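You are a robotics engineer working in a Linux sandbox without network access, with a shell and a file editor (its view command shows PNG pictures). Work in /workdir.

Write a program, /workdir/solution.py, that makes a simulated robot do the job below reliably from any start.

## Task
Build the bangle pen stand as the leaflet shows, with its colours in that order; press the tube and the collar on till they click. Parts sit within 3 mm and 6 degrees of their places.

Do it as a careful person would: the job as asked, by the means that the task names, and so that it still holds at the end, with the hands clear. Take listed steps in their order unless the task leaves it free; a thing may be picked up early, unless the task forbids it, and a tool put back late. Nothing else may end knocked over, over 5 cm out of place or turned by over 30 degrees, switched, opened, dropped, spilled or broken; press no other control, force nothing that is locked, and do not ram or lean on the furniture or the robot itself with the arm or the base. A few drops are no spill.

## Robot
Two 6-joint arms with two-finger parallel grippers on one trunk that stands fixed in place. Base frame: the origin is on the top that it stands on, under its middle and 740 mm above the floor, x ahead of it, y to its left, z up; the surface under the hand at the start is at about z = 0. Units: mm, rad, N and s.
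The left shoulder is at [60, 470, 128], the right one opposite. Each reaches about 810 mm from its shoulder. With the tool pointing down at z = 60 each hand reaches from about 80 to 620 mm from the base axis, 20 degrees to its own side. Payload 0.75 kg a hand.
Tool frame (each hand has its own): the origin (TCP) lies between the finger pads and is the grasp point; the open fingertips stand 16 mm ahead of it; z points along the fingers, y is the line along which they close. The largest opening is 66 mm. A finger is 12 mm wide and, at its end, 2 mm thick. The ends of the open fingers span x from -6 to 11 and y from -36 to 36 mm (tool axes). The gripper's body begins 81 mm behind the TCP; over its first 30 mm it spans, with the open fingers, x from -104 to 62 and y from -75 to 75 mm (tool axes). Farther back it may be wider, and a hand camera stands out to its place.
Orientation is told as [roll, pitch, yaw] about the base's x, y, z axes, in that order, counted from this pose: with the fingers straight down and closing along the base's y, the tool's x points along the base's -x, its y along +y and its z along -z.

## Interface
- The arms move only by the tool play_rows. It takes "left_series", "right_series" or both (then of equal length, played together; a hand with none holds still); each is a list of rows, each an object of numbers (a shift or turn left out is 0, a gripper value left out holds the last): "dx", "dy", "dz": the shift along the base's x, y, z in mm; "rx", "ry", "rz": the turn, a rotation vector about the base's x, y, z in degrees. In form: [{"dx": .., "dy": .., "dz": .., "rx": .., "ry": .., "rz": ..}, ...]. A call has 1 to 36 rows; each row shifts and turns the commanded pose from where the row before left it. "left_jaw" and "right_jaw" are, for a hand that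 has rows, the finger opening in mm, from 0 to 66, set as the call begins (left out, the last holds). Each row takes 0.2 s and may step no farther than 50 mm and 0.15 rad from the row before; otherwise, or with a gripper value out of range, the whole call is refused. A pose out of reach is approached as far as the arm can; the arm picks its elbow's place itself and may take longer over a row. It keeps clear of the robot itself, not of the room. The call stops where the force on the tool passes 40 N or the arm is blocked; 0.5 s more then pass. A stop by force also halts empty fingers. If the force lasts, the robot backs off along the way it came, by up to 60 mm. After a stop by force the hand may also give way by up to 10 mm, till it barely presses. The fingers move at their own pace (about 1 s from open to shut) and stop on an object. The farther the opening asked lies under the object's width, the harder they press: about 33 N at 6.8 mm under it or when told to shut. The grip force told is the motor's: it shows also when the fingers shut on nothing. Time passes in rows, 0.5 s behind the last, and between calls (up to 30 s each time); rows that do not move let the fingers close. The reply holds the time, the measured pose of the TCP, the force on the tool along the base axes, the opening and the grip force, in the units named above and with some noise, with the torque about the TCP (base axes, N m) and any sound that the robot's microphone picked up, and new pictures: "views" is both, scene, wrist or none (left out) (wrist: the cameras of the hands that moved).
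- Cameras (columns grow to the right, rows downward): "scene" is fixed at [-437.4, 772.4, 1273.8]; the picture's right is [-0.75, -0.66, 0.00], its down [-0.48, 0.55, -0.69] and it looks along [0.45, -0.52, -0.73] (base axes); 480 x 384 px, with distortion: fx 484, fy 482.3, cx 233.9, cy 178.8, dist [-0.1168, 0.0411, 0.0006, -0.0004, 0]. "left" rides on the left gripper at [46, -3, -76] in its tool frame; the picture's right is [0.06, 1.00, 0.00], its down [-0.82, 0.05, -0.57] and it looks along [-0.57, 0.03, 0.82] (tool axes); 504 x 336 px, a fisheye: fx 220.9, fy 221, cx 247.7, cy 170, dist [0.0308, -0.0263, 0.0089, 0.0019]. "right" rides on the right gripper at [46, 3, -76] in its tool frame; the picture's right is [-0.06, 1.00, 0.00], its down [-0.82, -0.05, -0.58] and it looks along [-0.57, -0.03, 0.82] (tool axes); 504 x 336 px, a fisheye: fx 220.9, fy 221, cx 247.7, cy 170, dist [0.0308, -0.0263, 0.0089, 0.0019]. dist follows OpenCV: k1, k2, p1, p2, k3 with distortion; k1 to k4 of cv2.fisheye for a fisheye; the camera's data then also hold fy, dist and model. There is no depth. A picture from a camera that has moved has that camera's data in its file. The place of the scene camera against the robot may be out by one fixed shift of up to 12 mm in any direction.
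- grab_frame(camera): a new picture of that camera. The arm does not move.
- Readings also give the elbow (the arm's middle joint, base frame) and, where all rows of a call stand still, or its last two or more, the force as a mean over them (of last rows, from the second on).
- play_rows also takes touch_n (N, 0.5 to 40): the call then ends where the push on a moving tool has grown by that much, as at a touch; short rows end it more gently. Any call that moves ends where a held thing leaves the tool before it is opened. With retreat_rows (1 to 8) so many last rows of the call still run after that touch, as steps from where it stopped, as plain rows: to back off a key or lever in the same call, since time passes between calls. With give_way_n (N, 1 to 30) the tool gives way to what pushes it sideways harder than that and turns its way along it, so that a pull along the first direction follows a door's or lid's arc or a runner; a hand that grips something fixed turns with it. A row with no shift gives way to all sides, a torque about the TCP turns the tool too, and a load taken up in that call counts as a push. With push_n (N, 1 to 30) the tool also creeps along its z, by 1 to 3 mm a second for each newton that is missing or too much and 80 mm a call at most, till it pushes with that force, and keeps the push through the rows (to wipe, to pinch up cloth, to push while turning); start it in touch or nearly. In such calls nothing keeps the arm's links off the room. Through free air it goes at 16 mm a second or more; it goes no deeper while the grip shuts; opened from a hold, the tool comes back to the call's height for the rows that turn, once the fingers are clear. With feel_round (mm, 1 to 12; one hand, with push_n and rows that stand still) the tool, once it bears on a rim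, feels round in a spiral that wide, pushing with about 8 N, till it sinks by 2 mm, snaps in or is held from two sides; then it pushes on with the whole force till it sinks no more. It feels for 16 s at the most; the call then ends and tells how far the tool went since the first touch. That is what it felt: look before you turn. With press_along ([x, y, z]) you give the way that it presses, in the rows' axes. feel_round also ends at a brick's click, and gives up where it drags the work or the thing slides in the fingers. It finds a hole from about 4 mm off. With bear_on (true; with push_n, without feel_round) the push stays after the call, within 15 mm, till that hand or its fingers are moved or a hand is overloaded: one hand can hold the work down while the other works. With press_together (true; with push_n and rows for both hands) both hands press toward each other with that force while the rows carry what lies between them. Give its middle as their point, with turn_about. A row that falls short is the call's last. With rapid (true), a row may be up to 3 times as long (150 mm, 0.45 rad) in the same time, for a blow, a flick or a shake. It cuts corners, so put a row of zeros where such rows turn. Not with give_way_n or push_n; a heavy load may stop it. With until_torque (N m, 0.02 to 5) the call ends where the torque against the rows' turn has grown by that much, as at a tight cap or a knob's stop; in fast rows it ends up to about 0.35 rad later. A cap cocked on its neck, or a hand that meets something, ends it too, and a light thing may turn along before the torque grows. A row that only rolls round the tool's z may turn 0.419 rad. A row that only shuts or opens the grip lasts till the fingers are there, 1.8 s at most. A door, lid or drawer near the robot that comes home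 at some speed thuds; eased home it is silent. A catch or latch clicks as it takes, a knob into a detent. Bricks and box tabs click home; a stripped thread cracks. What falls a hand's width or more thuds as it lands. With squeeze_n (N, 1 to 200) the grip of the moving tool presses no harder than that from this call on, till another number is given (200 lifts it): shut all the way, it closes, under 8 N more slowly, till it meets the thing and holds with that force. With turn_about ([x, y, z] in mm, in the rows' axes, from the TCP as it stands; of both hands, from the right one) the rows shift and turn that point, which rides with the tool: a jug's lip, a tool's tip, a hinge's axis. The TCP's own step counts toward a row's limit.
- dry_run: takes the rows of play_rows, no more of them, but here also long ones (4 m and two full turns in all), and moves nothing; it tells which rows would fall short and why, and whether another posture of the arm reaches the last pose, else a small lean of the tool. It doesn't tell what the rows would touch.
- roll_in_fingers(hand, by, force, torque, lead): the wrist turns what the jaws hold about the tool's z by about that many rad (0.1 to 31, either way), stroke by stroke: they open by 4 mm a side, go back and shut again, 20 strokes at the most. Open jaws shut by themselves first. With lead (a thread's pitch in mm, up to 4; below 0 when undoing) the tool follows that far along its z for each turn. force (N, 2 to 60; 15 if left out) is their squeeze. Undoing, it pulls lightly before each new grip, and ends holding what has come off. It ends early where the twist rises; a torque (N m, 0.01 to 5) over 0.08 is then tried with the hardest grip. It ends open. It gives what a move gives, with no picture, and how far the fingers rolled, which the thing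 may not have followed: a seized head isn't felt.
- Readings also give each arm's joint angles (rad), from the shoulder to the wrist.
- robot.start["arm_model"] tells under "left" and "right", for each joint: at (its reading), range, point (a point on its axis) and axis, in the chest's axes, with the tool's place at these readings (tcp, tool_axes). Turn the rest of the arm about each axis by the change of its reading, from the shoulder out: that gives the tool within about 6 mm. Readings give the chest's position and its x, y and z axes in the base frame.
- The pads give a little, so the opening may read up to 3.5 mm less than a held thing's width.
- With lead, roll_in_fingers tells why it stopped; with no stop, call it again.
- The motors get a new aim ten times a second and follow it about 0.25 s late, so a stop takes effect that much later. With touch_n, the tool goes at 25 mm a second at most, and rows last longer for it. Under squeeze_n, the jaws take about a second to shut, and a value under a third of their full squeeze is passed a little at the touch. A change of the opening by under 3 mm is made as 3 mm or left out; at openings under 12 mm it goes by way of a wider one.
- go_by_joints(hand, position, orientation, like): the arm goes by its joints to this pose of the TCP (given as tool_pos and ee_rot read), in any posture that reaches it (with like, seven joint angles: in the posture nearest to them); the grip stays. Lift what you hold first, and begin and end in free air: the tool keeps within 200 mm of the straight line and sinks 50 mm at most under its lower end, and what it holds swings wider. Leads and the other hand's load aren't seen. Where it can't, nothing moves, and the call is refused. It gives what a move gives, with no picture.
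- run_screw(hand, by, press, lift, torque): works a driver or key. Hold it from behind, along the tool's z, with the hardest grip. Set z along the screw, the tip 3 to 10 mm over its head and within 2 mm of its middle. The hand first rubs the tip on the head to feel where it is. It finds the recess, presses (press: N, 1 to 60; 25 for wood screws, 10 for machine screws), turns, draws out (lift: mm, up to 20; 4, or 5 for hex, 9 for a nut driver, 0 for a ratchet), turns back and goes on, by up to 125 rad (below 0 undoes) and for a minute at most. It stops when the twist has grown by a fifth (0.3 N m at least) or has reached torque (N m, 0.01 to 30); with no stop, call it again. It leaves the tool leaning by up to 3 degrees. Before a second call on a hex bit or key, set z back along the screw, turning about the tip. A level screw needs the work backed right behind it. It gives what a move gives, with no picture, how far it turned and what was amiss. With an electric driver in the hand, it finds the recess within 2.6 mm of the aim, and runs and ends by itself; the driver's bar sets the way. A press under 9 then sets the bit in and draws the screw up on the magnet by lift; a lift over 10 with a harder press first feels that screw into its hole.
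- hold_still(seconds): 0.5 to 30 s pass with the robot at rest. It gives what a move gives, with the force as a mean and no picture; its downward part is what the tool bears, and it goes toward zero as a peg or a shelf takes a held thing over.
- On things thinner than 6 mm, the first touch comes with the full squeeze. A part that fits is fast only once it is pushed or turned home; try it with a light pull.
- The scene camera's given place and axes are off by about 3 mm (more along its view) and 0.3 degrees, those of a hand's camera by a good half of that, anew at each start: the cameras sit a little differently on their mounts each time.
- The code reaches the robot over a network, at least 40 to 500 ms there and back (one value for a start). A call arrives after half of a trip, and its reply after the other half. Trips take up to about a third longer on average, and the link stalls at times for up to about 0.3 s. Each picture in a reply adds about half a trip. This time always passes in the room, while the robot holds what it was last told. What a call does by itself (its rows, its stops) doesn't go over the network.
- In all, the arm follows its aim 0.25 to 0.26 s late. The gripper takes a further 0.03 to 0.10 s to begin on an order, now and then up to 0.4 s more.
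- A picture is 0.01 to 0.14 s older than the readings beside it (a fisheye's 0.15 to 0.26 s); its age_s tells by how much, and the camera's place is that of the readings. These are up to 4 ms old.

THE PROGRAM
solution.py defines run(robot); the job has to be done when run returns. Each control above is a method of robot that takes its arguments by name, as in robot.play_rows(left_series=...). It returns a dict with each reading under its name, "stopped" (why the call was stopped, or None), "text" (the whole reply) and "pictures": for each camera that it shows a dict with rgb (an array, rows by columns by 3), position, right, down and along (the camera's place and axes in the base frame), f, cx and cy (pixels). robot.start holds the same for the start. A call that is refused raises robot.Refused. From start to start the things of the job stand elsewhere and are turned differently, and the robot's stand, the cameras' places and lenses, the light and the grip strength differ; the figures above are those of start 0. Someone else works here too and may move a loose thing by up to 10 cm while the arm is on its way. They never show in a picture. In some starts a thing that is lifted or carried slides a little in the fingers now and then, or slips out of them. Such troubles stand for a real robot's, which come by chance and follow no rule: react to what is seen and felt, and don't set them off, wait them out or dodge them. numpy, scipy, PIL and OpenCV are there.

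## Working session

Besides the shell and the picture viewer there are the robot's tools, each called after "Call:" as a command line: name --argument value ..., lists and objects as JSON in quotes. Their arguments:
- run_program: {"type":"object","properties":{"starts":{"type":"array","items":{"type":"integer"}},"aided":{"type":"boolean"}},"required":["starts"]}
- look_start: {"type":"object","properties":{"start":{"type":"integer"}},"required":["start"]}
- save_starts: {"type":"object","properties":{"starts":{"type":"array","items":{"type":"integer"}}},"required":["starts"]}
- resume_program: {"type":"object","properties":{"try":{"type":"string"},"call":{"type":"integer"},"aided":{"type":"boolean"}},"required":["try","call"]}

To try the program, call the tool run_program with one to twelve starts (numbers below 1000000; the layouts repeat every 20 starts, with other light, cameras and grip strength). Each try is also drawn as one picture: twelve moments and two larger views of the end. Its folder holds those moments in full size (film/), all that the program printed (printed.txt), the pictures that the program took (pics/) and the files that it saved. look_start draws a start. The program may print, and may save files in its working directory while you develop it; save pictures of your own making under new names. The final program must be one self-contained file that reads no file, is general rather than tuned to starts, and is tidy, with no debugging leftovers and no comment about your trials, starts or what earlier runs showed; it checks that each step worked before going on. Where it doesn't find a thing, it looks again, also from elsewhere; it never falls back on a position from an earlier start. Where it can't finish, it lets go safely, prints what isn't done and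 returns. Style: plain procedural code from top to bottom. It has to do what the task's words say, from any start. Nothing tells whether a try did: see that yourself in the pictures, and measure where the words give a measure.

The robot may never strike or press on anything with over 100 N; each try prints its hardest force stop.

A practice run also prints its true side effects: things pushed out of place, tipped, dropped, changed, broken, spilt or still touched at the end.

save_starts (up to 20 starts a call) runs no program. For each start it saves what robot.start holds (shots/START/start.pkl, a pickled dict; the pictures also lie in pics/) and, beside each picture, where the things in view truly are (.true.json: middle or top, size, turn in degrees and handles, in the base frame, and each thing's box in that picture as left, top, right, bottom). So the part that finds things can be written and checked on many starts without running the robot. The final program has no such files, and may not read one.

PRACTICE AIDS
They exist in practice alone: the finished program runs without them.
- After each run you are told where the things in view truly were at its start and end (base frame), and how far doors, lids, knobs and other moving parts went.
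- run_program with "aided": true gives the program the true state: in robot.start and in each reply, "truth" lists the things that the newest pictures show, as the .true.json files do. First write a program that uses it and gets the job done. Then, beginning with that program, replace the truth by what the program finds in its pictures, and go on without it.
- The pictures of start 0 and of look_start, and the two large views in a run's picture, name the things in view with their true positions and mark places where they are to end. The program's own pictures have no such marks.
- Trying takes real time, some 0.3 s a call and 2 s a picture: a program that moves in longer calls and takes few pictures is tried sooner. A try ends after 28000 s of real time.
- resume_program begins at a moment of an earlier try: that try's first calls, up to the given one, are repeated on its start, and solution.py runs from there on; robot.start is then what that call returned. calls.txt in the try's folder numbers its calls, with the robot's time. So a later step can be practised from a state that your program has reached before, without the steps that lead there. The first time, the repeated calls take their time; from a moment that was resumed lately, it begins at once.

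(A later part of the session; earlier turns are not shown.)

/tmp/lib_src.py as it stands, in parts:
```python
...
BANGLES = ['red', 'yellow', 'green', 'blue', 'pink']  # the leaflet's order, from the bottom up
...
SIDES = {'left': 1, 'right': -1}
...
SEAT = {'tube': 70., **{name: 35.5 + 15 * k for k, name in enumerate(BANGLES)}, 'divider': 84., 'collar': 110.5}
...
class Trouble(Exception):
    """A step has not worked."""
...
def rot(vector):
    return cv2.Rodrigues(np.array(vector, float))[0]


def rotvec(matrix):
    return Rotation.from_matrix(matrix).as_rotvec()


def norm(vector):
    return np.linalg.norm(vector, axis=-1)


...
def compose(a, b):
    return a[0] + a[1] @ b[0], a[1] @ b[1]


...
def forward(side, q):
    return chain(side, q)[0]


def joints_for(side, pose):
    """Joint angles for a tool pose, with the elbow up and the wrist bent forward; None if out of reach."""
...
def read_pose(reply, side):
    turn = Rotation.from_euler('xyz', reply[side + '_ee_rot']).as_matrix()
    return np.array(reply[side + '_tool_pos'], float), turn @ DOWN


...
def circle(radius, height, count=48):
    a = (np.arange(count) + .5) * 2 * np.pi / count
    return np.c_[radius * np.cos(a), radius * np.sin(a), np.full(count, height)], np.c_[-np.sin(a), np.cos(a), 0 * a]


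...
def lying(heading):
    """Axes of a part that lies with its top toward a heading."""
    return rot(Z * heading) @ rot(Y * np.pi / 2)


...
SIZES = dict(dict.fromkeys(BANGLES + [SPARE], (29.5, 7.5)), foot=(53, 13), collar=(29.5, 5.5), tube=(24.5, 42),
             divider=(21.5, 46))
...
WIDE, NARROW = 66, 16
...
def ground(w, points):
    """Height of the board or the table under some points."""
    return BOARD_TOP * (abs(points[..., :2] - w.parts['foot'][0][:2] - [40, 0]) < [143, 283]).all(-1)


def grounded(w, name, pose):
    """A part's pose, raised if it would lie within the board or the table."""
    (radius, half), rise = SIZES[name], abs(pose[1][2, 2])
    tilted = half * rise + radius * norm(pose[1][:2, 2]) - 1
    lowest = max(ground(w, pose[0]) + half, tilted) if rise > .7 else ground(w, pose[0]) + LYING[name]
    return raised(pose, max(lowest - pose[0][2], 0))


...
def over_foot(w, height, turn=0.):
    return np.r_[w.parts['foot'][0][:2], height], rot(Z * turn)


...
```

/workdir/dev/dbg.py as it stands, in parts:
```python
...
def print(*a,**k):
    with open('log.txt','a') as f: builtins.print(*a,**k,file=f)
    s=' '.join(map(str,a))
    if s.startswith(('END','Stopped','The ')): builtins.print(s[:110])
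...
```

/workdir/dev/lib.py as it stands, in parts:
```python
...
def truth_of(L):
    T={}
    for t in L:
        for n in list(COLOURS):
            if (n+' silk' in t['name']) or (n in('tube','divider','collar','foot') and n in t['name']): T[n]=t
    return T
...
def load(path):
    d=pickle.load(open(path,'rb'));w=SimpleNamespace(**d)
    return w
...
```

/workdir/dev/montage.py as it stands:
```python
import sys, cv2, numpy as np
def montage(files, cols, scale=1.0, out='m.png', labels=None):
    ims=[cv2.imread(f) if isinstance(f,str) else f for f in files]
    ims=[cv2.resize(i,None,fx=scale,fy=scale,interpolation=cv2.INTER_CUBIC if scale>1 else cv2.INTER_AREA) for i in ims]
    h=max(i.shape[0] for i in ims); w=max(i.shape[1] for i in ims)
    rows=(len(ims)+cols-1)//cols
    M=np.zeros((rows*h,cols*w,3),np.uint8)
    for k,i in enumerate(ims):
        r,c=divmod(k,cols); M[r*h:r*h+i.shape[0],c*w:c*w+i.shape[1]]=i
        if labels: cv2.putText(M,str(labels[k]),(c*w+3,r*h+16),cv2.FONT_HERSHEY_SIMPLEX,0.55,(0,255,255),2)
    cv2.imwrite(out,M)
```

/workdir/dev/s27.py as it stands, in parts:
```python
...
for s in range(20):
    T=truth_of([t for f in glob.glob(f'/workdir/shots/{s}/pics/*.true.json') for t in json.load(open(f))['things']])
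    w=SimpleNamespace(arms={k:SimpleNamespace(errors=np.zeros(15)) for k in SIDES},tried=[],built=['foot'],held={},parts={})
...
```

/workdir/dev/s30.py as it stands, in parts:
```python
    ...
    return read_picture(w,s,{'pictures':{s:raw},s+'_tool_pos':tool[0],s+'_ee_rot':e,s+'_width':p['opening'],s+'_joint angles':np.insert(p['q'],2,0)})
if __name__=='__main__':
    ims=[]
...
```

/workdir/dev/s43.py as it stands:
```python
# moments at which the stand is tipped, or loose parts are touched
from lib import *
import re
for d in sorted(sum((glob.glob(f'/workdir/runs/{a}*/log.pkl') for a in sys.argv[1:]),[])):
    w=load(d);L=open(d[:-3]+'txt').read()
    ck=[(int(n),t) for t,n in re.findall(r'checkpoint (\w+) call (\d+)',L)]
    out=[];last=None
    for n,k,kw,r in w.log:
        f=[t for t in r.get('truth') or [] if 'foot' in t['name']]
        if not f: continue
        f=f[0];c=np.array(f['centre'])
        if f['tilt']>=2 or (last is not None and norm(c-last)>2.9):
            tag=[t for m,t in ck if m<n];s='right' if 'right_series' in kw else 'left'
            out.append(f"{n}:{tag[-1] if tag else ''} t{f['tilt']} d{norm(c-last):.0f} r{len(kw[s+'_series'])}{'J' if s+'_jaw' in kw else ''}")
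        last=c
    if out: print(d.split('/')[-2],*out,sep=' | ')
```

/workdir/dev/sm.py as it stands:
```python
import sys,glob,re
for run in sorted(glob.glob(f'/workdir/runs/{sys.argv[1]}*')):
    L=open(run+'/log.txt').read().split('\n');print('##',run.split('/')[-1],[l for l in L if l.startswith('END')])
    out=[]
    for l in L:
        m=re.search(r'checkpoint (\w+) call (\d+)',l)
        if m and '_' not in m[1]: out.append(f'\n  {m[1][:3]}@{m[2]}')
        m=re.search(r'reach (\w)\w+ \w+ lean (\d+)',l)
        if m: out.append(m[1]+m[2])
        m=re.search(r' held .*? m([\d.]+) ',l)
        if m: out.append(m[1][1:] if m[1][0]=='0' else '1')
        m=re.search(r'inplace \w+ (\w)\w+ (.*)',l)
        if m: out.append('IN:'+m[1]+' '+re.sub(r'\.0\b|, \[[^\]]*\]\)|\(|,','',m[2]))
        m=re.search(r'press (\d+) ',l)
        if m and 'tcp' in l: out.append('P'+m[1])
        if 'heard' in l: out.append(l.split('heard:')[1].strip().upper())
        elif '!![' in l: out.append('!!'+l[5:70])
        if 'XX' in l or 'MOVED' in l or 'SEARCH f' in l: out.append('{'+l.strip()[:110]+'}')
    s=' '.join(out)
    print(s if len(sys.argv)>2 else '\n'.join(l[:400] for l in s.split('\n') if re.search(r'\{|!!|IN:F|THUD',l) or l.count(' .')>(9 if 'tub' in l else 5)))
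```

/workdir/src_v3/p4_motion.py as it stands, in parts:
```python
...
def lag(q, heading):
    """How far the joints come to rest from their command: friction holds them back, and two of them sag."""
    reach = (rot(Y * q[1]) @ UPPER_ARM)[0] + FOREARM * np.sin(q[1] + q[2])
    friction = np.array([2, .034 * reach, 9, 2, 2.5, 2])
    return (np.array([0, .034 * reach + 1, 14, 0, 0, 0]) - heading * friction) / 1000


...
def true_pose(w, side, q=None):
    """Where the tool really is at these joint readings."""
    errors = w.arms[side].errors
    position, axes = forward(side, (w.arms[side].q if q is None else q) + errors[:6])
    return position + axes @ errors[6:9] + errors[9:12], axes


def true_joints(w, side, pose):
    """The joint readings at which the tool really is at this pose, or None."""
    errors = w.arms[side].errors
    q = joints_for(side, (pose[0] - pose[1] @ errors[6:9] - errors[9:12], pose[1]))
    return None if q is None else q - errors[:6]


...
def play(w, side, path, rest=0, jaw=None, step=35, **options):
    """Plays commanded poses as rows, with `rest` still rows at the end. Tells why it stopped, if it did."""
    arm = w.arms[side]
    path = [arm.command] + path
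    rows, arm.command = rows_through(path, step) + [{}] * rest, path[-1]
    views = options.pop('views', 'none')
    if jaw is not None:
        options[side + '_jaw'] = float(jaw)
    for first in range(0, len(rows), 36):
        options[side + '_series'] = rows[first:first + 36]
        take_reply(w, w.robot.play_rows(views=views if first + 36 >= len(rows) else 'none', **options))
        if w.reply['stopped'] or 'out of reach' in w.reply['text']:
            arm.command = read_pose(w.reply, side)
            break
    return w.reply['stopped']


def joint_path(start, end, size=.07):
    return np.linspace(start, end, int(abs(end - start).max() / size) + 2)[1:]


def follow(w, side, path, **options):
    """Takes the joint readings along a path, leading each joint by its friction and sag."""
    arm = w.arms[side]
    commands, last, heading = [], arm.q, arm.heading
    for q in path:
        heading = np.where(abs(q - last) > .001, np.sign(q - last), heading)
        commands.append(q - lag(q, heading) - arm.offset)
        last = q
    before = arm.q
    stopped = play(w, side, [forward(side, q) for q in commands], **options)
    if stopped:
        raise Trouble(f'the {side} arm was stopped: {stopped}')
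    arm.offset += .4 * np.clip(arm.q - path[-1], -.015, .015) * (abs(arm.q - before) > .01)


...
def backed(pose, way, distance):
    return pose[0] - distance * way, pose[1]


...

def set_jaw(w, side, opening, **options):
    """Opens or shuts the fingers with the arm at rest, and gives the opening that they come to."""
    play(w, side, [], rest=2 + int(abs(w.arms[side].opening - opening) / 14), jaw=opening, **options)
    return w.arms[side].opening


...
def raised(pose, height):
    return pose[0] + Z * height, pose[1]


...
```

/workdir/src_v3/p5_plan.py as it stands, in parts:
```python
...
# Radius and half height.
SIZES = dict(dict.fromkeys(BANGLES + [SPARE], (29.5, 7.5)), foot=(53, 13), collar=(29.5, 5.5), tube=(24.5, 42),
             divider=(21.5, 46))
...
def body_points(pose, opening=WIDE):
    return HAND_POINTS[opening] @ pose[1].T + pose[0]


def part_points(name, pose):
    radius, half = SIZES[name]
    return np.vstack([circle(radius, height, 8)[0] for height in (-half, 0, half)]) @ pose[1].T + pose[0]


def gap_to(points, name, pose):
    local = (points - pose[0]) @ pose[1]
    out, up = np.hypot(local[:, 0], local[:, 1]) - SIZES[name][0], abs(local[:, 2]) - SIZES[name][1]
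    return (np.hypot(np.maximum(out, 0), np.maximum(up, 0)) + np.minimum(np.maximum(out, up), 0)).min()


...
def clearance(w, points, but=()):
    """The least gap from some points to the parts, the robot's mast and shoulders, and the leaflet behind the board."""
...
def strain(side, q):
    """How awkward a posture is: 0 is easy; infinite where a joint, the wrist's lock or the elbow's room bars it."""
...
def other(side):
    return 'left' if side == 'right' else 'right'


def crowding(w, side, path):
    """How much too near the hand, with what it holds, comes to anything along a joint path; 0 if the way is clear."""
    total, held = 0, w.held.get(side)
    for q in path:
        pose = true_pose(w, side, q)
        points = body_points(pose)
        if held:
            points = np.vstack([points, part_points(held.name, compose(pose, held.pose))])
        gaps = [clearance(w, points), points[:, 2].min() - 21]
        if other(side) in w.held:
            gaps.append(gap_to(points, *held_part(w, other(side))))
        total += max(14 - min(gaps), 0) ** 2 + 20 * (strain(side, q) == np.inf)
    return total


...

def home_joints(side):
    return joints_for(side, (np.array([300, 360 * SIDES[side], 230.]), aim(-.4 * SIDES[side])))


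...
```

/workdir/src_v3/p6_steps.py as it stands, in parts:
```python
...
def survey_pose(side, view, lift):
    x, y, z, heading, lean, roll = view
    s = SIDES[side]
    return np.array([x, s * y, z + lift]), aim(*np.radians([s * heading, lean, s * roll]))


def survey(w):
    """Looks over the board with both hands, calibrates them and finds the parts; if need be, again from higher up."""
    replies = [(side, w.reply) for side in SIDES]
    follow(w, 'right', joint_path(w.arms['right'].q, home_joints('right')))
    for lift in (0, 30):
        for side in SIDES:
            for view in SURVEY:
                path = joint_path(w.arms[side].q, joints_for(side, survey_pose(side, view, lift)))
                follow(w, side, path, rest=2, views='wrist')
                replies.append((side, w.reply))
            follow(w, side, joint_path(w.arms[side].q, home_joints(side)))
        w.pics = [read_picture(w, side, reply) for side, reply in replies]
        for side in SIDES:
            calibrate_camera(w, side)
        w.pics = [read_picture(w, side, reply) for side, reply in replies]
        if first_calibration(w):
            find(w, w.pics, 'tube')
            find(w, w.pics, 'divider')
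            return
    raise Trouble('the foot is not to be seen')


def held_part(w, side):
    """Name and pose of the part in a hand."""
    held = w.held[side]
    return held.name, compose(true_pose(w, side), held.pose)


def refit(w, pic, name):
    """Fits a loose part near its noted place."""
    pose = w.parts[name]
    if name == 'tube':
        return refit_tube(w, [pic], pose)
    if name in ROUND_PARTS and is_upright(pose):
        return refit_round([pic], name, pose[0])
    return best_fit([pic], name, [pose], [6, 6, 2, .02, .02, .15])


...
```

```bash
cd /workdir; python - <<'E'
p='src/p5_plan.py';s=open(p).read()
a=s[s.index("def crowding("):s.index("def home_joints(")]
b='''def gap_at(w, side, q):
    """The least gap from the hand, with what it holds, to anything at these joint readings."""
    pose, held = true_pose(w, side, q), w.held.get(side)
    points = body_points(pose)
    if held:
        points = np.vstack([points, part_points(held.name, compose(pose, held.pose))])
    gaps = [clearance(w, points), points[:, 2].min() - 21]
    if other(side) in w.held:
        gaps.append(gap_to(points, *held_part(w, other(side))))
    return min(gaps)


def crowding(w, side, corners):
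    """How much too near the hand comes to anything on a joint path, 0 if it is clear. At its ends less room will do."""
    path = np.vstack([corners[0], joint_path(corners, .03)])
    gaps = np.array([gap_at(w, side, q) for q in path])
    way = np.r_[0, np.cumsum(norm(np.diff(path, axis=0)))]
    wanted = np.minimum(np.minimum(gaps[0] + 50 * way, gaps[-1] + 50 * (way[-1] - way)) - 1, 14)
    return (np.maximum(wanted - gaps, 0) ** 2).sum() + 20 * sum(strain(side, q) == np.inf for q in path[2:-2])


def travel(w, side, pose, **options):
    """Goes to a true pose: straight up, across by the joints at a height where the way is clear, and straight down."""
    start, end = true_pose(w, side), true_joints(w, side, pose)
    if end is None:
        raise Trouble('a place is out of reach')
    near = norm(pose[0] - start[0]) < 60 and norm(rotvec(pose[1] @ start[1].T)) < .6
    routes = []
    for back, height in itertools.product((0, 50), (0, 140, 170, 200, 250)[not near:]):
        level = height and max(height, pose[0][2])
        columns = [[true_joints(w, side, raised(p, up)) for up in np.linspace(0, max(level - p[0][2], 0), 5)]
                   for p in (backed(start, start[1][:, 2], back), pose)]
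        rise, sink = ([q for q in column if strain(side, q) < np.inf] for column in columns)
        corners = [w.arms[side].q] + rise + ([home_joints(side)] if height > 200 else []) + sink[::-1] + [end]
        routes.append((crowding(w, side, corners), corners))
        if routes[-1][0] == 0:
            break
    follow(w, side, joint_path(min(routes, key=lambda route: route[0])[1]), **options)


'''
s=s.replace(a,b);open(p,'w').write(s)
p='src/p4_motion.py';s=open(p).read()
a=s[s.index("def joint_path("):s.index("def follow(")]
b='''def joint_path(corners, size=.07):
    """Joint angles in small steps from the first of some corners through the others."""
    legs = [np.linspace(a, b, int(abs(b - a).max() / size) + 2)[1:]
            for a, b in zip(corners, corners[1:]) if abs(b - a).max() > 1e-4]
    return np.vstack(legs or corners[-1:])


'''
s=s.replace(a,b)
a='''def set_jaw('''
b='''def relax(w, side):
    """Aims at where the tool is, so that the arm no longer pushes on what it touches."""
    arm = w.arms[side]
    play(w, side, [forward(side, arm.q - lag(arm.q, 0) - arm.offset)], step=3)


def set_jaw('''
s=s.replace(a,b);open(p,'w').write(s)
p='src/p7_handle.py';s=open(p).read()
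a='''    arm = w.arms[side]
    play(w, side, [forward(side, arm.q - lag(arm.q, 0) - arm.offset)], step=3)
''';assert a in s
s=s.replace(a,"    relax(w, side)\n")
a='''    if name == 'tube':
        set_jaw(w, side, 6)
''';assert a in s
s=s.replace(a,"    relax(w, side)\n"+a);open(p,'w').write(s)
p='src/p6_steps.py';s=open(p).read()
s=s.replace("joint_path(w.arms['right'].q, home_joints('right'))","joint_path([w.arms['right'].q, home_joints('right')])")
s=s.replace("joint_path(w.arms[side].q, joints_for(side, survey_pose(side, view, lift)))","joint_path([w.arms[side].q, joints_for(side, survey_pose(side, view, lift))])")
s=s.replace("joint_path(w.arms[side].q, home_joints(side))","joint_path([w.arms[side].q, home_joints(side)])")
open(p,'w').write(s)
E
grep -n "joint_path" src/*.py; cd dev; python - <<'E'
import cv2,glob
from montage import montage
fs=['300_left','302_left','314_left','317_left','319_left','327_left']
montage([cv2.imread(f'/workdir/runs/041_start225/pics/{f}.png')[::-1,::-1][40:,70:-70].copy() for f in fs],3,1.1,'/workdir/m.png',fs)
E
grep -A9 "checkpoint divider" ../runs/043_start225/log.txt | cut -c1-160
```

```text
src/p4_motion.py:90:def joint_path(corners, size=.07):
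src/p5_plan.py:105:    path = np.vstack([corners[0], joint_path(corners, .03)])
src/p5_plan.py:128:    follow(w, side, joint_path(min(routes, key=lambda route: route[0])[1]), **options)
src/p6_steps.py:20:    follow(w, 'right', joint_path([w.arms['right'].q, home_joints('right')]))
src/p6_steps.py:24:                path = joint_path([w.arms[side].q, joints_for(side, survey_pose(side, view, lift))])
src/p6_steps.py:27:            follow(w, side, joint_path([w.arms[side].q, home_joints(side)]))
== checkpoint divider call 266 t 515.3
  reach left divider lean 0
  [270] refit divider ('[432.4 165.2  59.1] ax[-0.7  0.1 57.3]', array([-1.4,  0.1, -0. ]), 0.95, 0.99) ([430.0, 161.0, 58.0], 0, 177.0, [12.0, 104.0])
  [270] refit divider ('[432.4 165.2  59.1] ax[-0.7  0.1 57.3]', array([-1.4,  0.1, -0. ]), 0.95, 0.99) ([430.0, 161.0, 58.0], 0, 177.0, [12.0, 104.0])
  [272] refit divider ('[432.2 165.1  59.7] ax[-0.8  0.4 57.3]', array([-1.6, -0. ,  0.5]), 0.92, 0.99) ([430.0, 161.0, 58.0], 0, 177.0, [12.0, 104.0])
  [272] refit divider ('[432.2 165.1  59.7] ax[-0.8  0.4 57.3]', array([-1.6, -0. ,  0.5]), 0.92, 0.99) ([430.0, 161.0, 58.0], 0, 177.0, [12.0, 104.0])
   [277] glide -0.2 [ 0.4  0.2 -0.2]
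   closed [278] tcp [418.4 166.3 106.9] lag [ 1.   1.8 -7.9] F [1.0, -0.7, 2.4] w 1.0 29.7
  [280] held l divider [-11.8   3.2  46. ] ax[ -1.4  -0.2 -57.3] m0.95 v0.51 | rel [173.8 175.  112.9] ax[ 0.7  0.4 57.3] w 1.0 ([429.0, 164.0, 110.0], 2, 177.0
== checkpoint put_divider call 280 t 541.1
```

View /workdir/m.png

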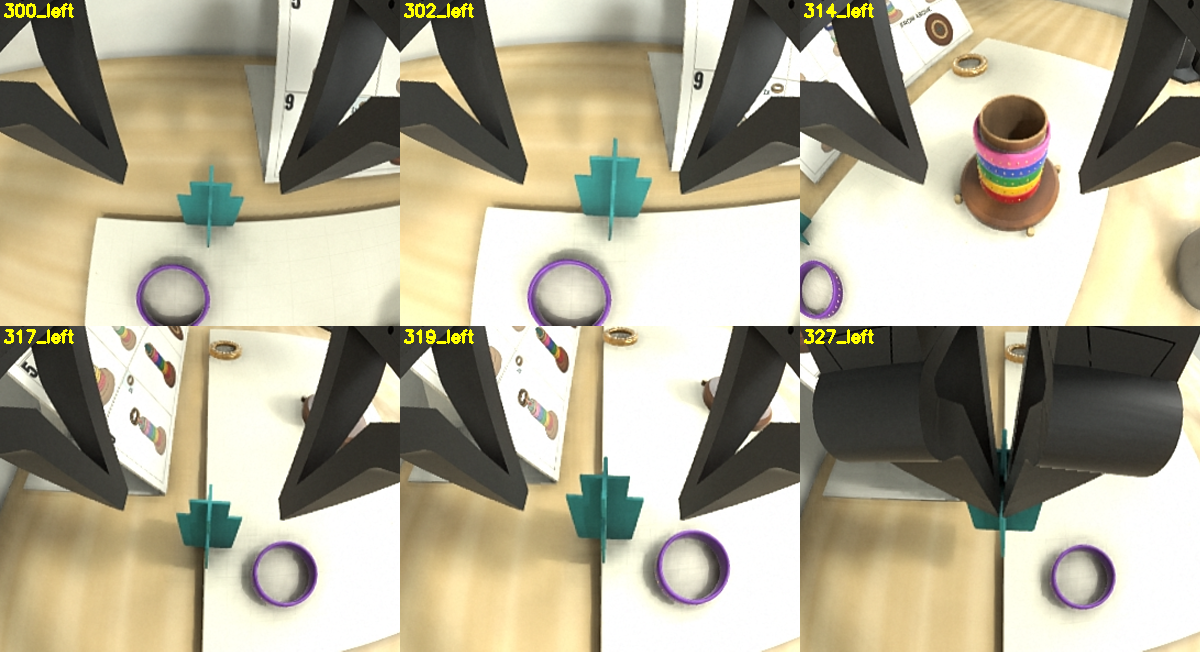

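```bash
cd /workdir; cat > solution.py <<'E'
def run(robot):
    s=robot.start
    print([(t['name'],t['centre'],t['tilt'],t['yaw']) for t in s.get('truth') or [] if 'divider' in t['name']],s['left_tool_pos'],s['left_ee_rot'],s['left_width'],s['left_wrist_force'],s['left_joint angles'],s['stopped'])
    r=robot.play_rows(left_series=[{}],views='wrist')
    for k in range(3):
        r=robot.play_rows(left_series=[{'dz':-2}]*2);print(r['left_tool_pos'],r['left_wrist_force'])
E
cat runs/041_start225/pics/302_left.json | cut -c1-160
```

```text
{"position": [373.5, 172.0, 207.2], "right": [-0.0288, 0.9992, -0.0274], "down": [0.8411, 0.0391, 0.5395], "along": [0.5401, -0.0075, -0.8416], "f": 220.9, "cx"
```

Call:
resume_program --try "041_start225" --call 266 --aided true

```text
start 225: the program ran to its end; ended at 522 s after 4 calls; force stops 0; side effects: none; picture: runs/046_start225/film.png
truly, at the start (base frame, mm): red silk bangle middle [252.0, 158.0, 20.0], turned -15.0 degrees; yellow silk bangle middle [131.0, -29.0, 14.0], turned 29.0 degrees; green silk bangle middle [275.0, -136.0, 20.0], turned -109.0 degrees; blue silk bangle middle [154.0, 136.0, 20.0], turned 10.0 degrees; pink silk bangle middle [125.0, -172.0, 14.0], turned -100.0 degrees; card divider middle [430.0, 161.0, 58.0], turned 177.0 degrees; card tube middle [414.0, -12.0, 37.0], turned -160.0 degrees; pearl collar middle [403.0, -179.0, 18.0], turned 35.0 degrees; round foot middle [253.0, -10.0, 25.0], turned -90.0 degrees; cream work board middle [293.0, -10.0, 10.0], turned -90.0 degrees; pen stand leaflet middle [573.0, -105.0, 133.0], turned -89.0 degrees; purple silk bangle middle [363.0, 190.0, 20.0], turned -90.0 degrees
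truly, at the end (base frame, mm): red silk bangle middle [254.0, -10.0, 36.0], turned -25.0 degrees; yellow silk bangle middle [254.0, -11.0, 51.0], turned 58.0 degrees; green silk bangle middle [254.0, -11.0, 66.0], turned -99.0 degrees; blue silk bangle middle [254.0, -11.0, 81.0], turned 7.0 degrees; pink silk bangle middle [254.0, -9.0, 96.0], turned -130.0 degrees; card divider middle [430.0, 161.0, 58.0], turned 177.0 degrees; card tube middle [253.0, -10.0, 70.0], turned -54.0 degrees; pearl collar middle [403.0, -179.0, 18.0], turned 35.0 degrees; purple silk bangle middle [363.0, 190.0, 20.0], turned -90.0 degrees; cream work board middle [293.0, -10.0, 10.0], turned -90.0 degrees; round foot middle [253.0, -10.0, 25.0], turned -90.0 degrees; pen stand leaflet middle [573.0, -105.0, 133.0], turned -89.0 degrees
[('card divider', [430.0, 161.0, 58.0], 0, 177.0)] [415.8, 166.9, 159.8] [-0.046, 0.023, -0.028] 65.3 [0.9, -1.3, -4.3] [0.684, 0.379, 0.0, 1.276, 0.051, 1.478, 0.651] None
[416.5, 166.1, 160.9] [8.6, -6.4, 1.1]
[417.5, 165.0, 159.3] [9.7, -6.6, 2.3]
[417.2, 165.3, 155.5] [8.0, -7.8, 1.9]
```

```bash
cd /workdir/dev; cat > s44.py <<'E'
# least gaps along the commanded paths of long moves (hand and held part against the other parts, true places)
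from lib import *
import re
def dense(name,pose):
    r,h=SIZES[name];return np.vstack([circle(r,z,24)[0] for z in np.linspace(-h,h,5)])@pose[1].T+pose[0]
tot=0
for d in sorted(sum((glob.glob(f'/workdir/runs/{a}*/log.pkl') for a in sys.argv[1:]),[])):
    w=load(d);L=open(d[:-3]+'txt').read();by={p.get('n'):p for p in w.pics}
    ck=[(int(n),t) for t,n in re.findall(r'checkpoint (\w+) call (\d+)',L)]
    notes={x[1]:x for x in w.notes};T={};held={};out=[]
    for n,k,kw,r in w.log:
        if k!='play_rows': continue
        s='right' if 'right_series' in kw else 'left';rows=kw[s+'_series']
        V=np.array([[x.get(a,0) for a in('dx','dy','dz','rx','ry','rz')] for x in rows])
        if norm(V[:,:2]).sum()>60 and 'foot' in T:
            P,R=read_pose(r,s);poses=[(P,R)]
            for v in V[::-1]:
                for _ in range(3): P=P-v[:3]/3;R=rot(-np.radians(v[3:])/3)@R;poses.append((P,R))
            ps=np.array([p[0] for p in poses]);ps=np.array([ps[max(i-3,0):i+4].mean(0) for i in range(len(ps))])
            best=(99,)
            for i,(p,(_,R)) in enumerate(zip(ps,poses)):
                q=joints_for(s,(p,R))
                if q is None: continue
                tp=true_pose(w,s,q);pts=body_points(tp,WIDE if r[s+'_width']>30 else NARROW);h=held.get(s)
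                if h: pts=np.vstack([pts,dense(h[0],compose(tp,h[1]))])
                for name,t in T.items():
                    if name in [x[0] for x in held.values()]: continue
                    ax=np.eye(3) if t['tilt']<45 else lying(np.radians(t['yaw']))
                    if t['tilt']>45: g=norm(pts-t['centre']).min()-42
                    else: g=gap_to(pts,name,(np.array(t['centre']),ax))
                    if g<best[0] and i<len(ps)-8: best=(g,name,1-i/len(ps))
            tot+=1
            if best[0]<9: out.append(f"{n}:{[t for m,t in ck if m<n][-1]} {best[1]} {best[0]:.0f}mm@{best[2]:.1f}")
        if kw.get(s+'_jaw',0)>10: held.pop(s,None)
        if n in notes: held[by[n]['side']]=(notes[n][3],notes[n][4])
        T.update(truth_of(r.get('truth') or []))
    if out: print(d.split('/')[-2],*out,sep=' | ')
print(tot)
E
python s44.py 033 039 040 043; cd ..; cat src/p*.py dev/dbg.py > solution.py
```

```text
033_start160 | 19:tube tube 9mm@1.0 | 163:green tube 6mm@0.3
033_start161 | 19:tube tube 7mm@1.0
033_start162 | 64:put_tube tube 8mm@0.3
033_start163 | 19:tube tube 3mm@1.0
033_start164 | 277:put_divider tube 3mm@0.6
033_start165 | 19:tube tube -4mm@1.0
039_start213 | 19:tube tube 9mm@1.0 | 68:put_tube tube 4mm@0.2
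039_start215 | 19:tube tube 7mm@1.0 | 22:tube tube 2mm@1.0
039_start217 | 19:tube tube 6mm@1.0
040_start168 | 19:tube tube 7mm@1.0
040_start171 | 19:tube tube -6mm@1.0
040_start174 | 19:tube tube 5mm@1.0 | 66:put_tube tube 4mm@0.2
040_start179 | 19:tube tube -8mm@1.0
040_start215 | 19:tube tube 5mm@1.0 | 36:tube tube 4mm@1.0
040_start217 | 19:tube tube 6mm@1.0
043_start225 | 19:tube tube -6mm@1.0
043_start226 | 19:tube tube 5mm@1.0 | 286:put_divider tube 4mm@0.6
043_start228 | 19:tube tube 8mm@1.0 | 47:put_tube divider 2mm@0.2
932
```

Call:
run_program --starts '[186,188,180,183,195,196]' --aided true

```text
start 186: the program ran to its end; ended at 417 s after 112 calls; force stops 0; side effects: none; picture: runs/047_start186/film.png
truly, at the start (base frame, mm): red silk bangle middle [423.0, 139.0, 20.0], turned 129.0 degrees; yellow silk bangle middle [231.0, 161.0, 20.0], turned -13.0 degrees; green silk bangle middle [353.0, -105.0, 20.0], turned -90.0 degrees; blue silk bangle middle [173.0, -151.0, 13.0], turned -25.0 degrees; pink silk bangle middle [194.0, 26.0, 17.0], turned -38.0 degrees; card divider middle [447.0, -68.0, 58.0], turned 87.0 degrees; card tube middle [468.0, 30.0, 37.0], turned 150.0 degrees; pearl collar middle [461.0, -154.0, 18.0], turned 104.0 degrees; round foot middle [303.0, 40.0, 25.0], turned -90.0 degrees; cream work board middle [343.0, 40.0, 10.0], turned -90.0 degrees; purple silk bangle middle [413.0, 240.0, 20.0], turned -90.0 degrees; pen stand leaflet middle [630.0, 43.0, 133.0], turned -89.0 degrees
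truly, at the end (base frame, mm): red silk bangle middle [423.0, 139.0, 20.0], turned 129.0 degrees; yellow silk bangle middle [231.0, 161.0, 20.0], turned -13.0 degrees; green silk bangle middle [353.0, -105.0, 20.0], turned -90.0 degrees; blue silk bangle middle [173.0, -151.0, 13.0], turned -25.0 degrees; pink silk bangle middle [194.0, 26.0, 17.0], turned -38.0 degrees; card divider middle [447.0, -68.0, 58.0], turned 87.0 degrees; card tube middle [388.0, 74.0, 37.0], turned -130.0 degrees; pearl collar middle [461.0, -154.0, 18.0], turned 104.0 degrees; purple silk bangle middle [413.0, 240.0, 20.0], turned -90.0 degrees; round foot middle [303.0, 40.0, 25.0], turned -90.0 degrees; cream work board middle [343.0, 40.0, 10.0], turned -90.0 degrees; thin bangle middle [258.0, 720.0, 18.0], turned -90.0 degrees; thin bangle middle [356.0, 720.0, 18.0], turned -90.0 degrees; bangle rest middle [258.0, 720.0, 8.0], turned -90.0 degrees; thin bangle middle [160.0, 720.0, 18.0], turned -90.0 degrees
Stopped: the tube is not in its place. Not done: tube, red, yellow, green, blue, pink, divider, collar.
END calls 112 t 416.5 built 1 MB 294 cpu 98

start 188: the program ran to its end; ended at 675 s after 355 calls; force stops 0; side effects: none; picture: runs/047_start188/film.png
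truly, at the start (base frame, mm): red silk bangle middle [285.0, 227.0, 20.0], turned -171.0 degrees; yellow silk bangle middle [117.0, -67.0, 8.0], turned -80.0 degrees; green silk bangle middle [288.0, -69.0, 20.0], turned -6.0 degrees; blue silk bangle middle [136.0, 24.0, 15.0], turned -116.0 degrees; pink silk bangle middle [153.0, -232.0, 15.0], turned -178.0 degrees; card divider middle [373.0, 53.0, 58.0], turned -145.0 degrees; card tube middle [327.0, 137.0, 37.0], turned 141.0 degrees; pearl collar middle [268.0, -173.0, 18.0], turned 144.0 degrees; purple silk bangle middle [363.0, 240.0, 20.0], turned -90.0 degrees; round foot middle [253.0, 40.0, 25.0], turned -90.0 degrees; cream work board middle [293.0, 40.0, 10.0], turned -90.0 degrees; pen stand leaflet middle [564.0, 67.0, 133.0], turned -92.0 degrees
truly, at the end (base frame, mm): red silk bangle middle [252.0, 40.0, 36.0], turned 157.0 degrees; yellow silk bangle middle [252.0, 42.0, 51.0], turned -111.0 degrees; green silk bangle middle [253.0, 41.0, 66.0], turned -7.0 degrees; blue silk bangle middle [252.0, 41.0, 81.0], turned -156.0 degrees; pink silk bangle middle [252.0, 42.0, 96.0], turned 22.0 degrees; card divider middle [253.0, 40.0, 84.0], turned -179.0 degrees; card tube middle [252.0, 41.0, 70.0], turned -175.0 degrees; pearl collar middle [252.0, 41.0, 110.0], turned 153.0 degrees; purple silk bangle middle [363.0, 240.0, 20.0], turned -90.0 degrees; round foot middle [252.0, 41.0, 25.0], turned -90.0 degrees; cream work board middle [293.0, 40.0, 10.0], turned -90.0 degrees; thin bangle middle [306.0, 720.0, 18.0], turned -90.0 degrees; pen stand leaflet middle [564.0, 67.0, 133.0], turned -92.0 degrees; bangle rest middle [208.0, 720.0, 8.0], turned -90.0 degrees
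The pen stand is built.
END calls 355 t 675.2 built 9 MB 299 cpu 47

start 180: the program ran to its end; ended at 798 s after 406 calls; force stops 0; side effects: none; picture: runs/047_start180/film.png
truly, at the start (base frame, mm): red silk bangle middle [323.0, 157.0, 20.0], turned -19.0 degrees; yellow silk bangle middle [174.0, -173.0, 14.0], turned -24.0 degrees; green silk bangle middle [438.0, -20.0, 20.0], turned 14.0 degrees; blue silk bangle middle [177.0, 63.0, 14.0], turned 64.0 degrees; pink silk bangle middle [280.0, -223.0, 20.0], turned -168.0 degrees; card divider middle [433.0, 65.0, 58.0], turned -107.0 degrees; card tube middle [424.0, 165.0, 37.0], turned 155.0 degrees; pearl collar middle [447.0, -120.0, 18.0], turned 36.0 degrees; round foot middle [303.0, 40.0, 25.0], turned -90.0 degrees; cream work board middle [343.0, 40.0, 10.0], turned -90.0 degrees; purple silk bangle middle [413.0, 240.0, 20.0], turned -90.0 degrees; pen stand leaflet middle [621.0, 24.0, 133.0], turned -86.0 degrees
truly, at the end (base frame, mm): red silk bangle middle [304.0, 42.0, 36.0], turned -17.0 degrees; yellow silk bangle middle [303.0, 42.0, 51.0], turned -91.0 degrees; green silk bangle middle [303.0, 42.0, 66.0], turned 23.0 degrees; blue silk bangle middle [303.0, 41.0, 81.0], turned 94.0 degrees; pink silk bangle middle [302.0, 41.0, 96.0], turned -147.0 degrees; card divider middle [303.0, 42.0, 84.0], turned -91.0 degrees; card tube middle [303.0, 41.0, 70.0], turned 147.0 degrees; pearl collar middle [303.0, 41.0, 110.0], turned 56.0 degrees; purple silk bangle middle [413.0, 241.0, 20.0], turned -90.0 degrees; round foot middle [303.0, 41.0, 25.0], turned -90.0 degrees; cream work board middle [343.0, 40.0, 10.0], turned -90.0 degrees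; thin bangle middle [258.0, 720.0, 18.0], turned -90.0 degrees; thin bangle middle [356.0, 720.0, 18.0], turned -90.0 degrees; bangle rest middle [258.0, 720.0, 8.0], turned -90.0 degrees; thin bangle middle [160.0, 720.0, 18.0], turned -90.0 degrees
The pen stand is built.
END calls 406 t 798.3 built 9 MB 300 cpu 64

start 183: the program ran to its end; ended at 795 s after 366 calls; force stops 0; side effects: none; picture: runs/047_start183/film.png
truly, at the start (base frame, mm): red silk bangle middle [303.0, 160.0, 20.0], turned -90.0 degrees; yellow silk bangle middle [170.0, -228.0, 8.0], turned 139.0 degrees; green silk bangle middle [353.0, -205.0, 20.0], turned -90.0 degrees; blue silk bangle middle [218.0, 84.0, 20.0], turned 16.0 degrees; pink silk bangle middle [175.0, -28.0, 14.0], turned -40.0 degrees; card divider middle [444.0, -39.0, 58.0], turned -100.0 degrees; card tube middle [373.0, 37.0, 37.0], turned 170.0 degrees; pearl collar middle [463.0, -237.0, 18.0], turned 116.0 degrees; round foot middle [303.0, -60.0, 25.0], turned -90.0 degrees; purple silk bangle middle [413.0, 140.0, 20.0], turned -90.0 degrees; cream work board middle [343.0, -60.0, 10.0], turned -90.0 degrees; pen stand leaflet middle [620.0, -163.0, 133.0], turned -92.0 degrees
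truly, at the end (base frame, mm): red silk bangle middle [304.0, -59.0, 36.0], turned -100.0 degrees; yellow silk bangle middle [304.0, -58.0, 51.0], turned 158.0 degrees; green silk bangle middle [304.0, -59.0, 66.0], turned -70.0 degrees; blue silk bangle middle [303.0, -58.0, 81.0], turned 5.0 degrees; pink silk bangle middle [303.0, -58.0, 96.0], turned -10.0 degrees; card divider middle [303.0, -58.0, 84.0], turned -90.0 degrees; card tube middle [303.0, -59.0, 70.0], turned 46.0 degrees; pearl collar middle [303.0, -59.0, 110.0], turned 26.0 degrees; purple silk bangle middle [413.0, 140.0, 20.0], turned -90.0 degrees; thin bangle middle [258.0, 620.0, 18.0], turned -90.0 degrees; thin bangle middle [356.0, 620.0, 18.0], turned -90.0 degrees; bangle rest middle [258.0, 620.0, 8.0], turned -90.0 degrees; thin bangle middle [160.0, 620.0, 18.0], turned -90.0 degrees; round foot middle [303.0, -59.0, 25.0], turned -91.0 degrees; cream work board middle [343.0, -60.0, 10.0], turned -90.0 degrees; pen stand leaflet middle [620.0, -163.0, 133.0], turned -92.0 degrees
The pen stand is built.
END calls 366 t 795.1 built 9 MB 299 cpu 51

start 195: the program ran to its end; ended at 662 s after 356 calls; force stops 0; side effects: none; picture: runs/047_start195/film.png
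truly, at the start (base frame, mm): red silk bangle middle [370.0, -47.0, 20.0], turned -109.0 degrees; yellow silk bangle middle [176.0, -180.0, 20.0], turned 149.0 degrees; green silk bangle middle [330.0, -168.0, 20.0], turned 49.0 degrees; blue silk bangle middle [144.0, 29.0, 17.0], turned 164.0 degrees; pink silk bangle middle [154.0, -333.0, 15.0], turned 14.0 degrees; card divider middle [431.0, -177.0, 58.0], turned 90.0 degrees; card tube middle [300.0, 64.0, 37.0], turned 151.0 degrees; pearl collar middle [383.0, -281.0, 18.0], turned -90.0 degrees; purple silk bangle middle [363.0, 140.0, 20.0], turned -90.0 degrees; round foot middle [253.0, -60.0, 25.0], turned -90.0 degrees; cream work board middle [293.0, -60.0, 10.0], turned -90.0 degrees; pen stand leaflet middle [579.0, -54.0, 133.0], turned -88.0 degrees
truly, at the end (base frame, mm): red silk bangle middle [254.0, -58.0, 36.0], turned -98.0 degrees; yellow silk bangle middle [254.0, -59.0, 51.0], turned 156.0 degrees; green silk bangle middle [254.0, -59.0, 66.0], turned 79.0 degrees; blue silk bangle middle [253.0, -60.0, 81.0], turned 169.0 degrees; pink silk bangle middle [254.0, -59.0, 96.0], turned 100.0 degrees; card divider middle [254.0, -60.0, 84.0], turned -180.0 degrees; card tube middle [253.0, -59.0, 70.0], turned 54.0 degrees; pearl collar middle [253.0, -59.0, 110.0], turned -60.0 degrees; purple silk bangle middle [363.0, 140.0, 20.0], turned -90.0 degrees; round foot middle [253.0, -59.0, 25.0], turned -89.0 degrees; cream work board middle [293.0, -60.0, 10.0], turned -90.0 degrees; pen stand leaflet middle [579.0, -54.0, 133.0], turned -88.0 degrees
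The pen stand is built.
END calls 356 t 662.3 built 9 MB 299 cpu 47

start 196: the program ran to its end; ended at 670 s after 354 calls; force stops 0; side effects: none; picture: runs/047_start196/film.png
truly, at the start (base frame, mm): red silk bangle middle [253.0, 210.0, 20.0], turned -90.0 degrees; yellow silk bangle middle [110.0, -51.0, 8.0], turned 93.0 degrees; green silk bangle middle [272.0, -155.0, 20.0], turned 1.0 degrees; blue silk bangle middle [155.0, 238.0, 20.0], turned 19.0 degrees; pink silk bangle middle [189.0, -212.0, 20.0], turned 71.0 degrees; card divider middle [351.0, -85.0, 58.0], turned -93.0 degrees; card tube middle [401.0, -3.0, 37.0], turned 176.0 degrees; pearl collar middle [411.0, -229.0, 18.0], turned 28.0 degrees; round foot middle [253.0, -10.0, 25.0], turned -90.0 degrees; purple silk bangle middle [363.0, 190.0, 20.0], turned -90.0 degrees; cream work board middle [293.0, -10.0, 10.0], turned -90.0 degrees; pen stand leaflet middle [576.0, -9.0, 133.0], turned -90.0 degrees
truly, at the end (base frame, mm): red silk bangle middle [252.0, -11.0, 36.0], turned -100.0 degrees; yellow silk bangle middle [253.0, -11.0, 51.0], turned 52.0 degrees; green silk bangle middle [253.0, -11.0, 66.0], turned -10.0 degrees; blue silk bangle middle [252.0, -12.0, 81.0], turned 15.0 degrees; pink silk bangle middle [252.0, -12.0, 96.0], turned 82.0 degrees; card divider middle [253.0, -11.0, 84.0], turned -92.0 degrees; card tube middle [252.0, -11.0, 70.0], turned 45.0 degrees; pearl collar middle [252.0, -11.0, 110.0], turned -43.0 degrees; purple silk bangle middle [363.0, 190.0, 20.0], turned -90.0 degrees; thin bangle middle [208.0, 670.0, 18.0], turned -90.0 degrees; bangle rest middle [208.0, 670.0, 8.0], turned -90.0 degrees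; round foot middle [252.0, -11.0, 25.0], turned -91.0 degrees; cream work board middle [293.0, -10.0, 10.0], turned -90.0 degrees; thin bangle middle [110.0, 670.0, 18.0], turned -90.0 degrees
The pen stand is built.
END calls 354 t 669.5 built 9 MB 300 cpu 44
```

```bash
cd /workdir/dev; python s44.py 047; python s43.py 047; python sm.py 047 | cut -c1-330; cut -c1-200 ../runs/047_start186/log.txt | grep -v "axis\|inplace\|NOT IN" | head -40
```

```text
047_start180 | 19:tube tube 8mm@1.0
047_start183 | 19:tube tube 1mm@1.0
047_start186 | 19:tube tube 5mm@1.0
047_start188 | 19:tube tube 7mm@1.0
047_start195 | 19:tube tube 5mm@1.0
047_start196 | 19:tube tube 3mm@1.0
319
## 047_start180 ['END calls 406 t 798.3 built 9 MB 300 cpu 64']
  yel@123 r7 {MOVED yellow [ 174.1 -170.3   11.9] [163.5 -94.5   6.4] ([164.0, -99.0, 8.0], 0, -81.0, [0.0, 15.0])} l7 .87 .84 .88 .62 IN:T 0.99 [303 40 51] 0 -91 [303 40 25] 0 -90 
  div@270 l0 .91 !![286] stopped in row 8 (left hand): the held thing left the tool; {XX put_on the left arm was stopped: stopped in row 8 (left hand): the held thing left the tool; the commanded } IN:F [ 0.2 -0.2 84. ] [0. 0. 0.] m0.00 v0.96 [407 186 33] 83 -176 [303 40 25] 0 -90 IN:F [ 0.7 -0.1 84. ] [0. 0. 0.] m0.00 v0.96 [40
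## 047_start183 ['END calls 366 t 795.1 built 9 MB 299 cpu 51']
  pin@233 r0 {SEARCH found 240 [ 171.1 -115.6    6.3] ax[ 0.1 -0.  57.3] ([162.0, -115.0, 8.0], 0, 1.0, [0.0, 15.0])} r0 .85 .83 .83 .52 IN:T 0.98 [304 -60 96] 0 -10 [303 -60 25] 0 -90 
## 047_start186 ['END calls 112 t 416.5 built 1 MB 294 cpu 98']
  tub@17 l106 {MOVED purple [424.7 238.3  19.6] [426.8 245.6  15.2] ([413.0, 240.0, 20.0], 0, -90.0, [12.0, 27.0])} {SEARCH found 35 [398.4  72.6  35.6] ax[ 42.9 -38.    1.2] ([388.0, 74.0, 37.0], 90, -130.0, [11.0, 63.0])} IN:F [ 0.7  1.3 72.5] [-1.6 -2.7  0.2] m0.15 v0.99 [388 74 37] 90 -130 [303 40 25] 0 -90 IN:F [ 1.8 -0.6 7
## 047_start188 ['END calls 355 t 675.2 built 9 MB 299 cpu 47']

## 047_start195 ['END calls 356 t 662.3 built 9 MB 299 cpu 47']
  blu@186 r7 .85 .87 .89 .61 .83 .87 .63 IN:T 1.00 [253 -61 81] 0 168 [253 -60 25] 0 -90 
## 047_start196 ['END calls 354 t 669.5 built 9 MB 300 cpu 44']

{'foot': array([311.4,  38.9,  25. ]), 'red': array([433. , 136.6,  19.6]), 'yellow': array([240.8, 160.7,  19.1]), 'green': array([ 360.5, -106.4,   19.5]), 'blue': array([ 180. , -150.5,   11.1]), '
== checkpoint tube call 17 t 78.7
  reach left tube lean 106
  [20] refit tube None ([388.0, 74.0, 37.0], 90, -130.0, [11.0, 63.0])
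  SEARCH tube [475.6  27.6  38.5]
   MOVED purple [424.7 238.3  19.6] [426.8 245.6  15.2] ([413.0, 240.0, 20.0], 0, -90.0, [12.0, 27.0])
  SEARCH found 35 [398.4  72.6  35.6] ax[ 42.9 -38.    1.2] ([388.0, 74.0, 37.0], 90, -130.0, [11.0, 63.0])
tube: there is no room to take the tube
  SEARCH tube [398.4  72.6  36.5]
  SEARCH found 57 [398.3  72.   35.5] ax[ 42.9 -38.    1. ] ([388.0, 74.0, 37.0], 90, -130.0, [11.0, 63.0])
tube: there is no room to take the tube
  SEARCH tube [398.3  72.   36.5]
  SEARCH found 66 [398.2  70.6  35.5] ax[ 43.5 -37.3  -0.4] ([388.0, 74.0, 37.0], 90, -130.0, [11.0, 63.0])
tube: there is no room to take the tube
  SEARCH tube [398.2  70.6  36.5]
  SEARCH found 79 [399.4  72.9  33.9] ax[ 43.2 -37.7   0.1] ([388.0, 74.0, 37.0], 90, -130.0, [11.0, 63.0])
tube: there is no room to take the tube
  SEARCH tube [399.4  72.9  36.5]
  SEARCH found 88 [398.1  70.7  36. ] ax[ 43.5 -37.3  -0.4] ([388.0, 74.0, 37.0], 90, -130.0, [11.0, 63.0])
tube: there is no room to take the tube
  SEARCH tube [398.1  70.7  36.5]
  SEARCH found 106 [397.8  70.8  35.7] ax[ 43.7 -37.   -0.4] ([388.0, 74.0, 37.0], 90, -130.0, [11.0, 63.0])
tube: there is no room to take the tube
   XX add_part the tube is not in its place
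Stopped: the tube is not in its place. Not done: tube, red, yellow, green, blue, pink, divider, collar.
END calls 112 t 416.5 built 1 MB 294 cpu 98
```

```bash
cd /workdir/dev; nproc; cat > s45.py <<'E'
# plans after a random move of the next part
from lib import *
import json
from multiprocessing import Pool
ORDER=['tube']+BANGLES+['divider','collar']
def dense(name,pose):
    r,h=SIZES[name];return np.vstack([circle(r,z,24)[0] for z in np.linspace(-h,h,7)])@pose[1].T+pose[0]
def world(s):
    T=truth_of([t for f in glob.glob(f'/workdir/shots/{s}/pics/*.true.json') for t in json.load(open(f))['things']])
    w=SimpleNamespace(arms={k:SimpleNamespace(errors=np.zeros(15)) for k in SIDES},tried=[],built=['foot'],held={},parts={})
    for n,t in T.items():
        yaw=np.radians(t['yaw']);w.parts[n]=(np.array(t['centre'],float),lying(yaw+np.pi/2*(1 if s%2 else -1)) if n=='tube' else rot(Z*yaw*(n=='divider')))
    return w
def case(a):
    s,name,seed=a;w=world(s);rng=np.random.default_rng(seed*1000+s)
    for n in ORDER[:ORDER.index(name)]: w.parts[n]=over_foot(w,SEAT[n]);w.built.append(n)
    p,R=w.parts[name]
    for _ in range(200):
        a=rng.uniform(0,7);q=p+rng.uniform(50,100)*np.array([np.cos(a),np.sin(a),0]);q[2]=0
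        pose=grounded(w,name,(q,rot(Z*rng.uniform(-1.6,1.6))@R));pts=dense(name,pose)
        if len(set(ground(w,pts)))==1 and min(gap_to(pts,k,v) for k,v in w.parts.items() if k!=name)>2 and pts[:,0].max()<w.parts['foot'][0][0]+190 and np.hypot(*pts[:,:2].T).min()>60: break
    w.parts[name]=pose
    try: (plan_side_grasp if name=='tube' else plan_top_grasp)(w,name);return None
    except Trouble:
        near=sorted((round(gap_to(pts,k,v)),k) for k,v in w.parts.items() if k!=name)[:2]
        return s,name,seed,pose[0].round(),pose[1][:2,2].round(1),w.parts['foot'][0][:2],near
if __name__=='__main__':
  with Pool(os.cpu_count()) as P:
    for name in sys.argv[2:]:
        R=P.map(case,[(s,name,k) for s in range(20) for k in range(int(sys.argv[1]))]);bad=[r for r in R if r]
        print(name,len(bad),'of',len(R))
        for b in bad[:8]: print('  ',*b)
E
time OMP_NUM_THREADS=1 python s45.py 6 tube red pink divider collar
```

```text
2
tube 6 of 120
   0 tube 1 [364. 198.  36.] [-0.7  0.7] [303.  40.] [(6, 'red'), (12, 'purple')]
   6 tube 4 [390.  30.  36.] [0.3 1. ] [303.  40.] [(9, 'foot'), (42, 'red')]
   8 tube 4 [387. 105.  36.] [1.  0.2] [253.  40.] [(3, 'divider'), (50, 'foot')]
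   9 tube 0 [345.  34.  36.] [ 0.1 -1. ] [253.  40.] [(5, 'collar'), (14, 'foot')]
   14 tube 4 [367. -78.  36.] [0.9 0.3] [303. -10.] [(9, 'foot'), (40, 'divider')]
   19 tube 2 [385.  42.  36.] [ 0.1 -1. ] [303.  40.] [(4, 'foot'), (43, 'red')]
red 0 of 120
pink 0 of 120
divider 0 of 120
collar 0 of 120
real	0m43.145s
user	1m20.869s
sys	0m0.108s
```

```bash
cd /workdir; sed -i 's/foot=(53, 13), collar/foot=(53, 3), collar/' src/p5_plan.py; cd dev; sed -i 's/def dense(name,pose):/def solid(k,v): return v\ndef dense(name,pose):/; s/min(gap_to(pts,k,v) for k,v in w.parts.items() if k!=name)>2/min(gap_to(pts,k,v) for k,v in w.parts.items() if k!=name)>2 and norm(pts[:,:2]-w.parts["foot"][0][:2]).min()>55/' s45.py; sed -i 's/bad\[:8\]/bad[:14]/' s45.py; time OMP_NUM_THREADS=1 python s45.py 20 tube
```

```text
tube 11 of 400
   0 tube 1 [364. 198.  36.] [-0.7  0.7] [303.  40.] [(6, 'red'), (12, 'purple')]
   0 tube 6 [410. 109.  36.] [0.8 0.5] [303.  40.] [(4, 'divider'), (34, 'foot')]
   0 tube 9 [393.  98.  36.] [0.5 0.9] [303.  40.] [(6, 'divider'), (6, 'foot')]
   0 tube 10 [402. 113.  36.] [0.7 0.7] [303.  40.] [(11, 'divider'), (27, 'foot')]
   0 tube 13 [398. 112.  36.] [0.8 0.7] [303.  40.] [(13, 'divider'), (25, 'foot')]
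   0 tube 18 [403. 103.  36.] [0.8 0.6] [303.  40.] [(2, 'divider'), (25, 'foot')]
   1 tube 10 [297. 139.  36.] [-0.1 -1. ] [203.  40.] [(8, 'divider'), (31, 'purple')]
   1 tube 12 [291. 116.  36.] [-0.1 -1. ] [203.  40.] [(5, 'divider'), (18, 'foot')]
   2 tube 10 [444.  60.  36.] [-0.5  0.9] [303.  40.] [(8, 'divider'), (57, 'foot')]
   6 tube 13 [431.  -4.  36.] [0.9 0.5] [303.  40.] [(17, 'divider'), (38, 'foot')]
   8 tube 4 [387. 105.  36.] [1.  0.2] [253.  40.] [(3, 'divider'), (50, 'foot')]
real	1m10.019s
user	2m7.437s
sys	0m0.129s
```

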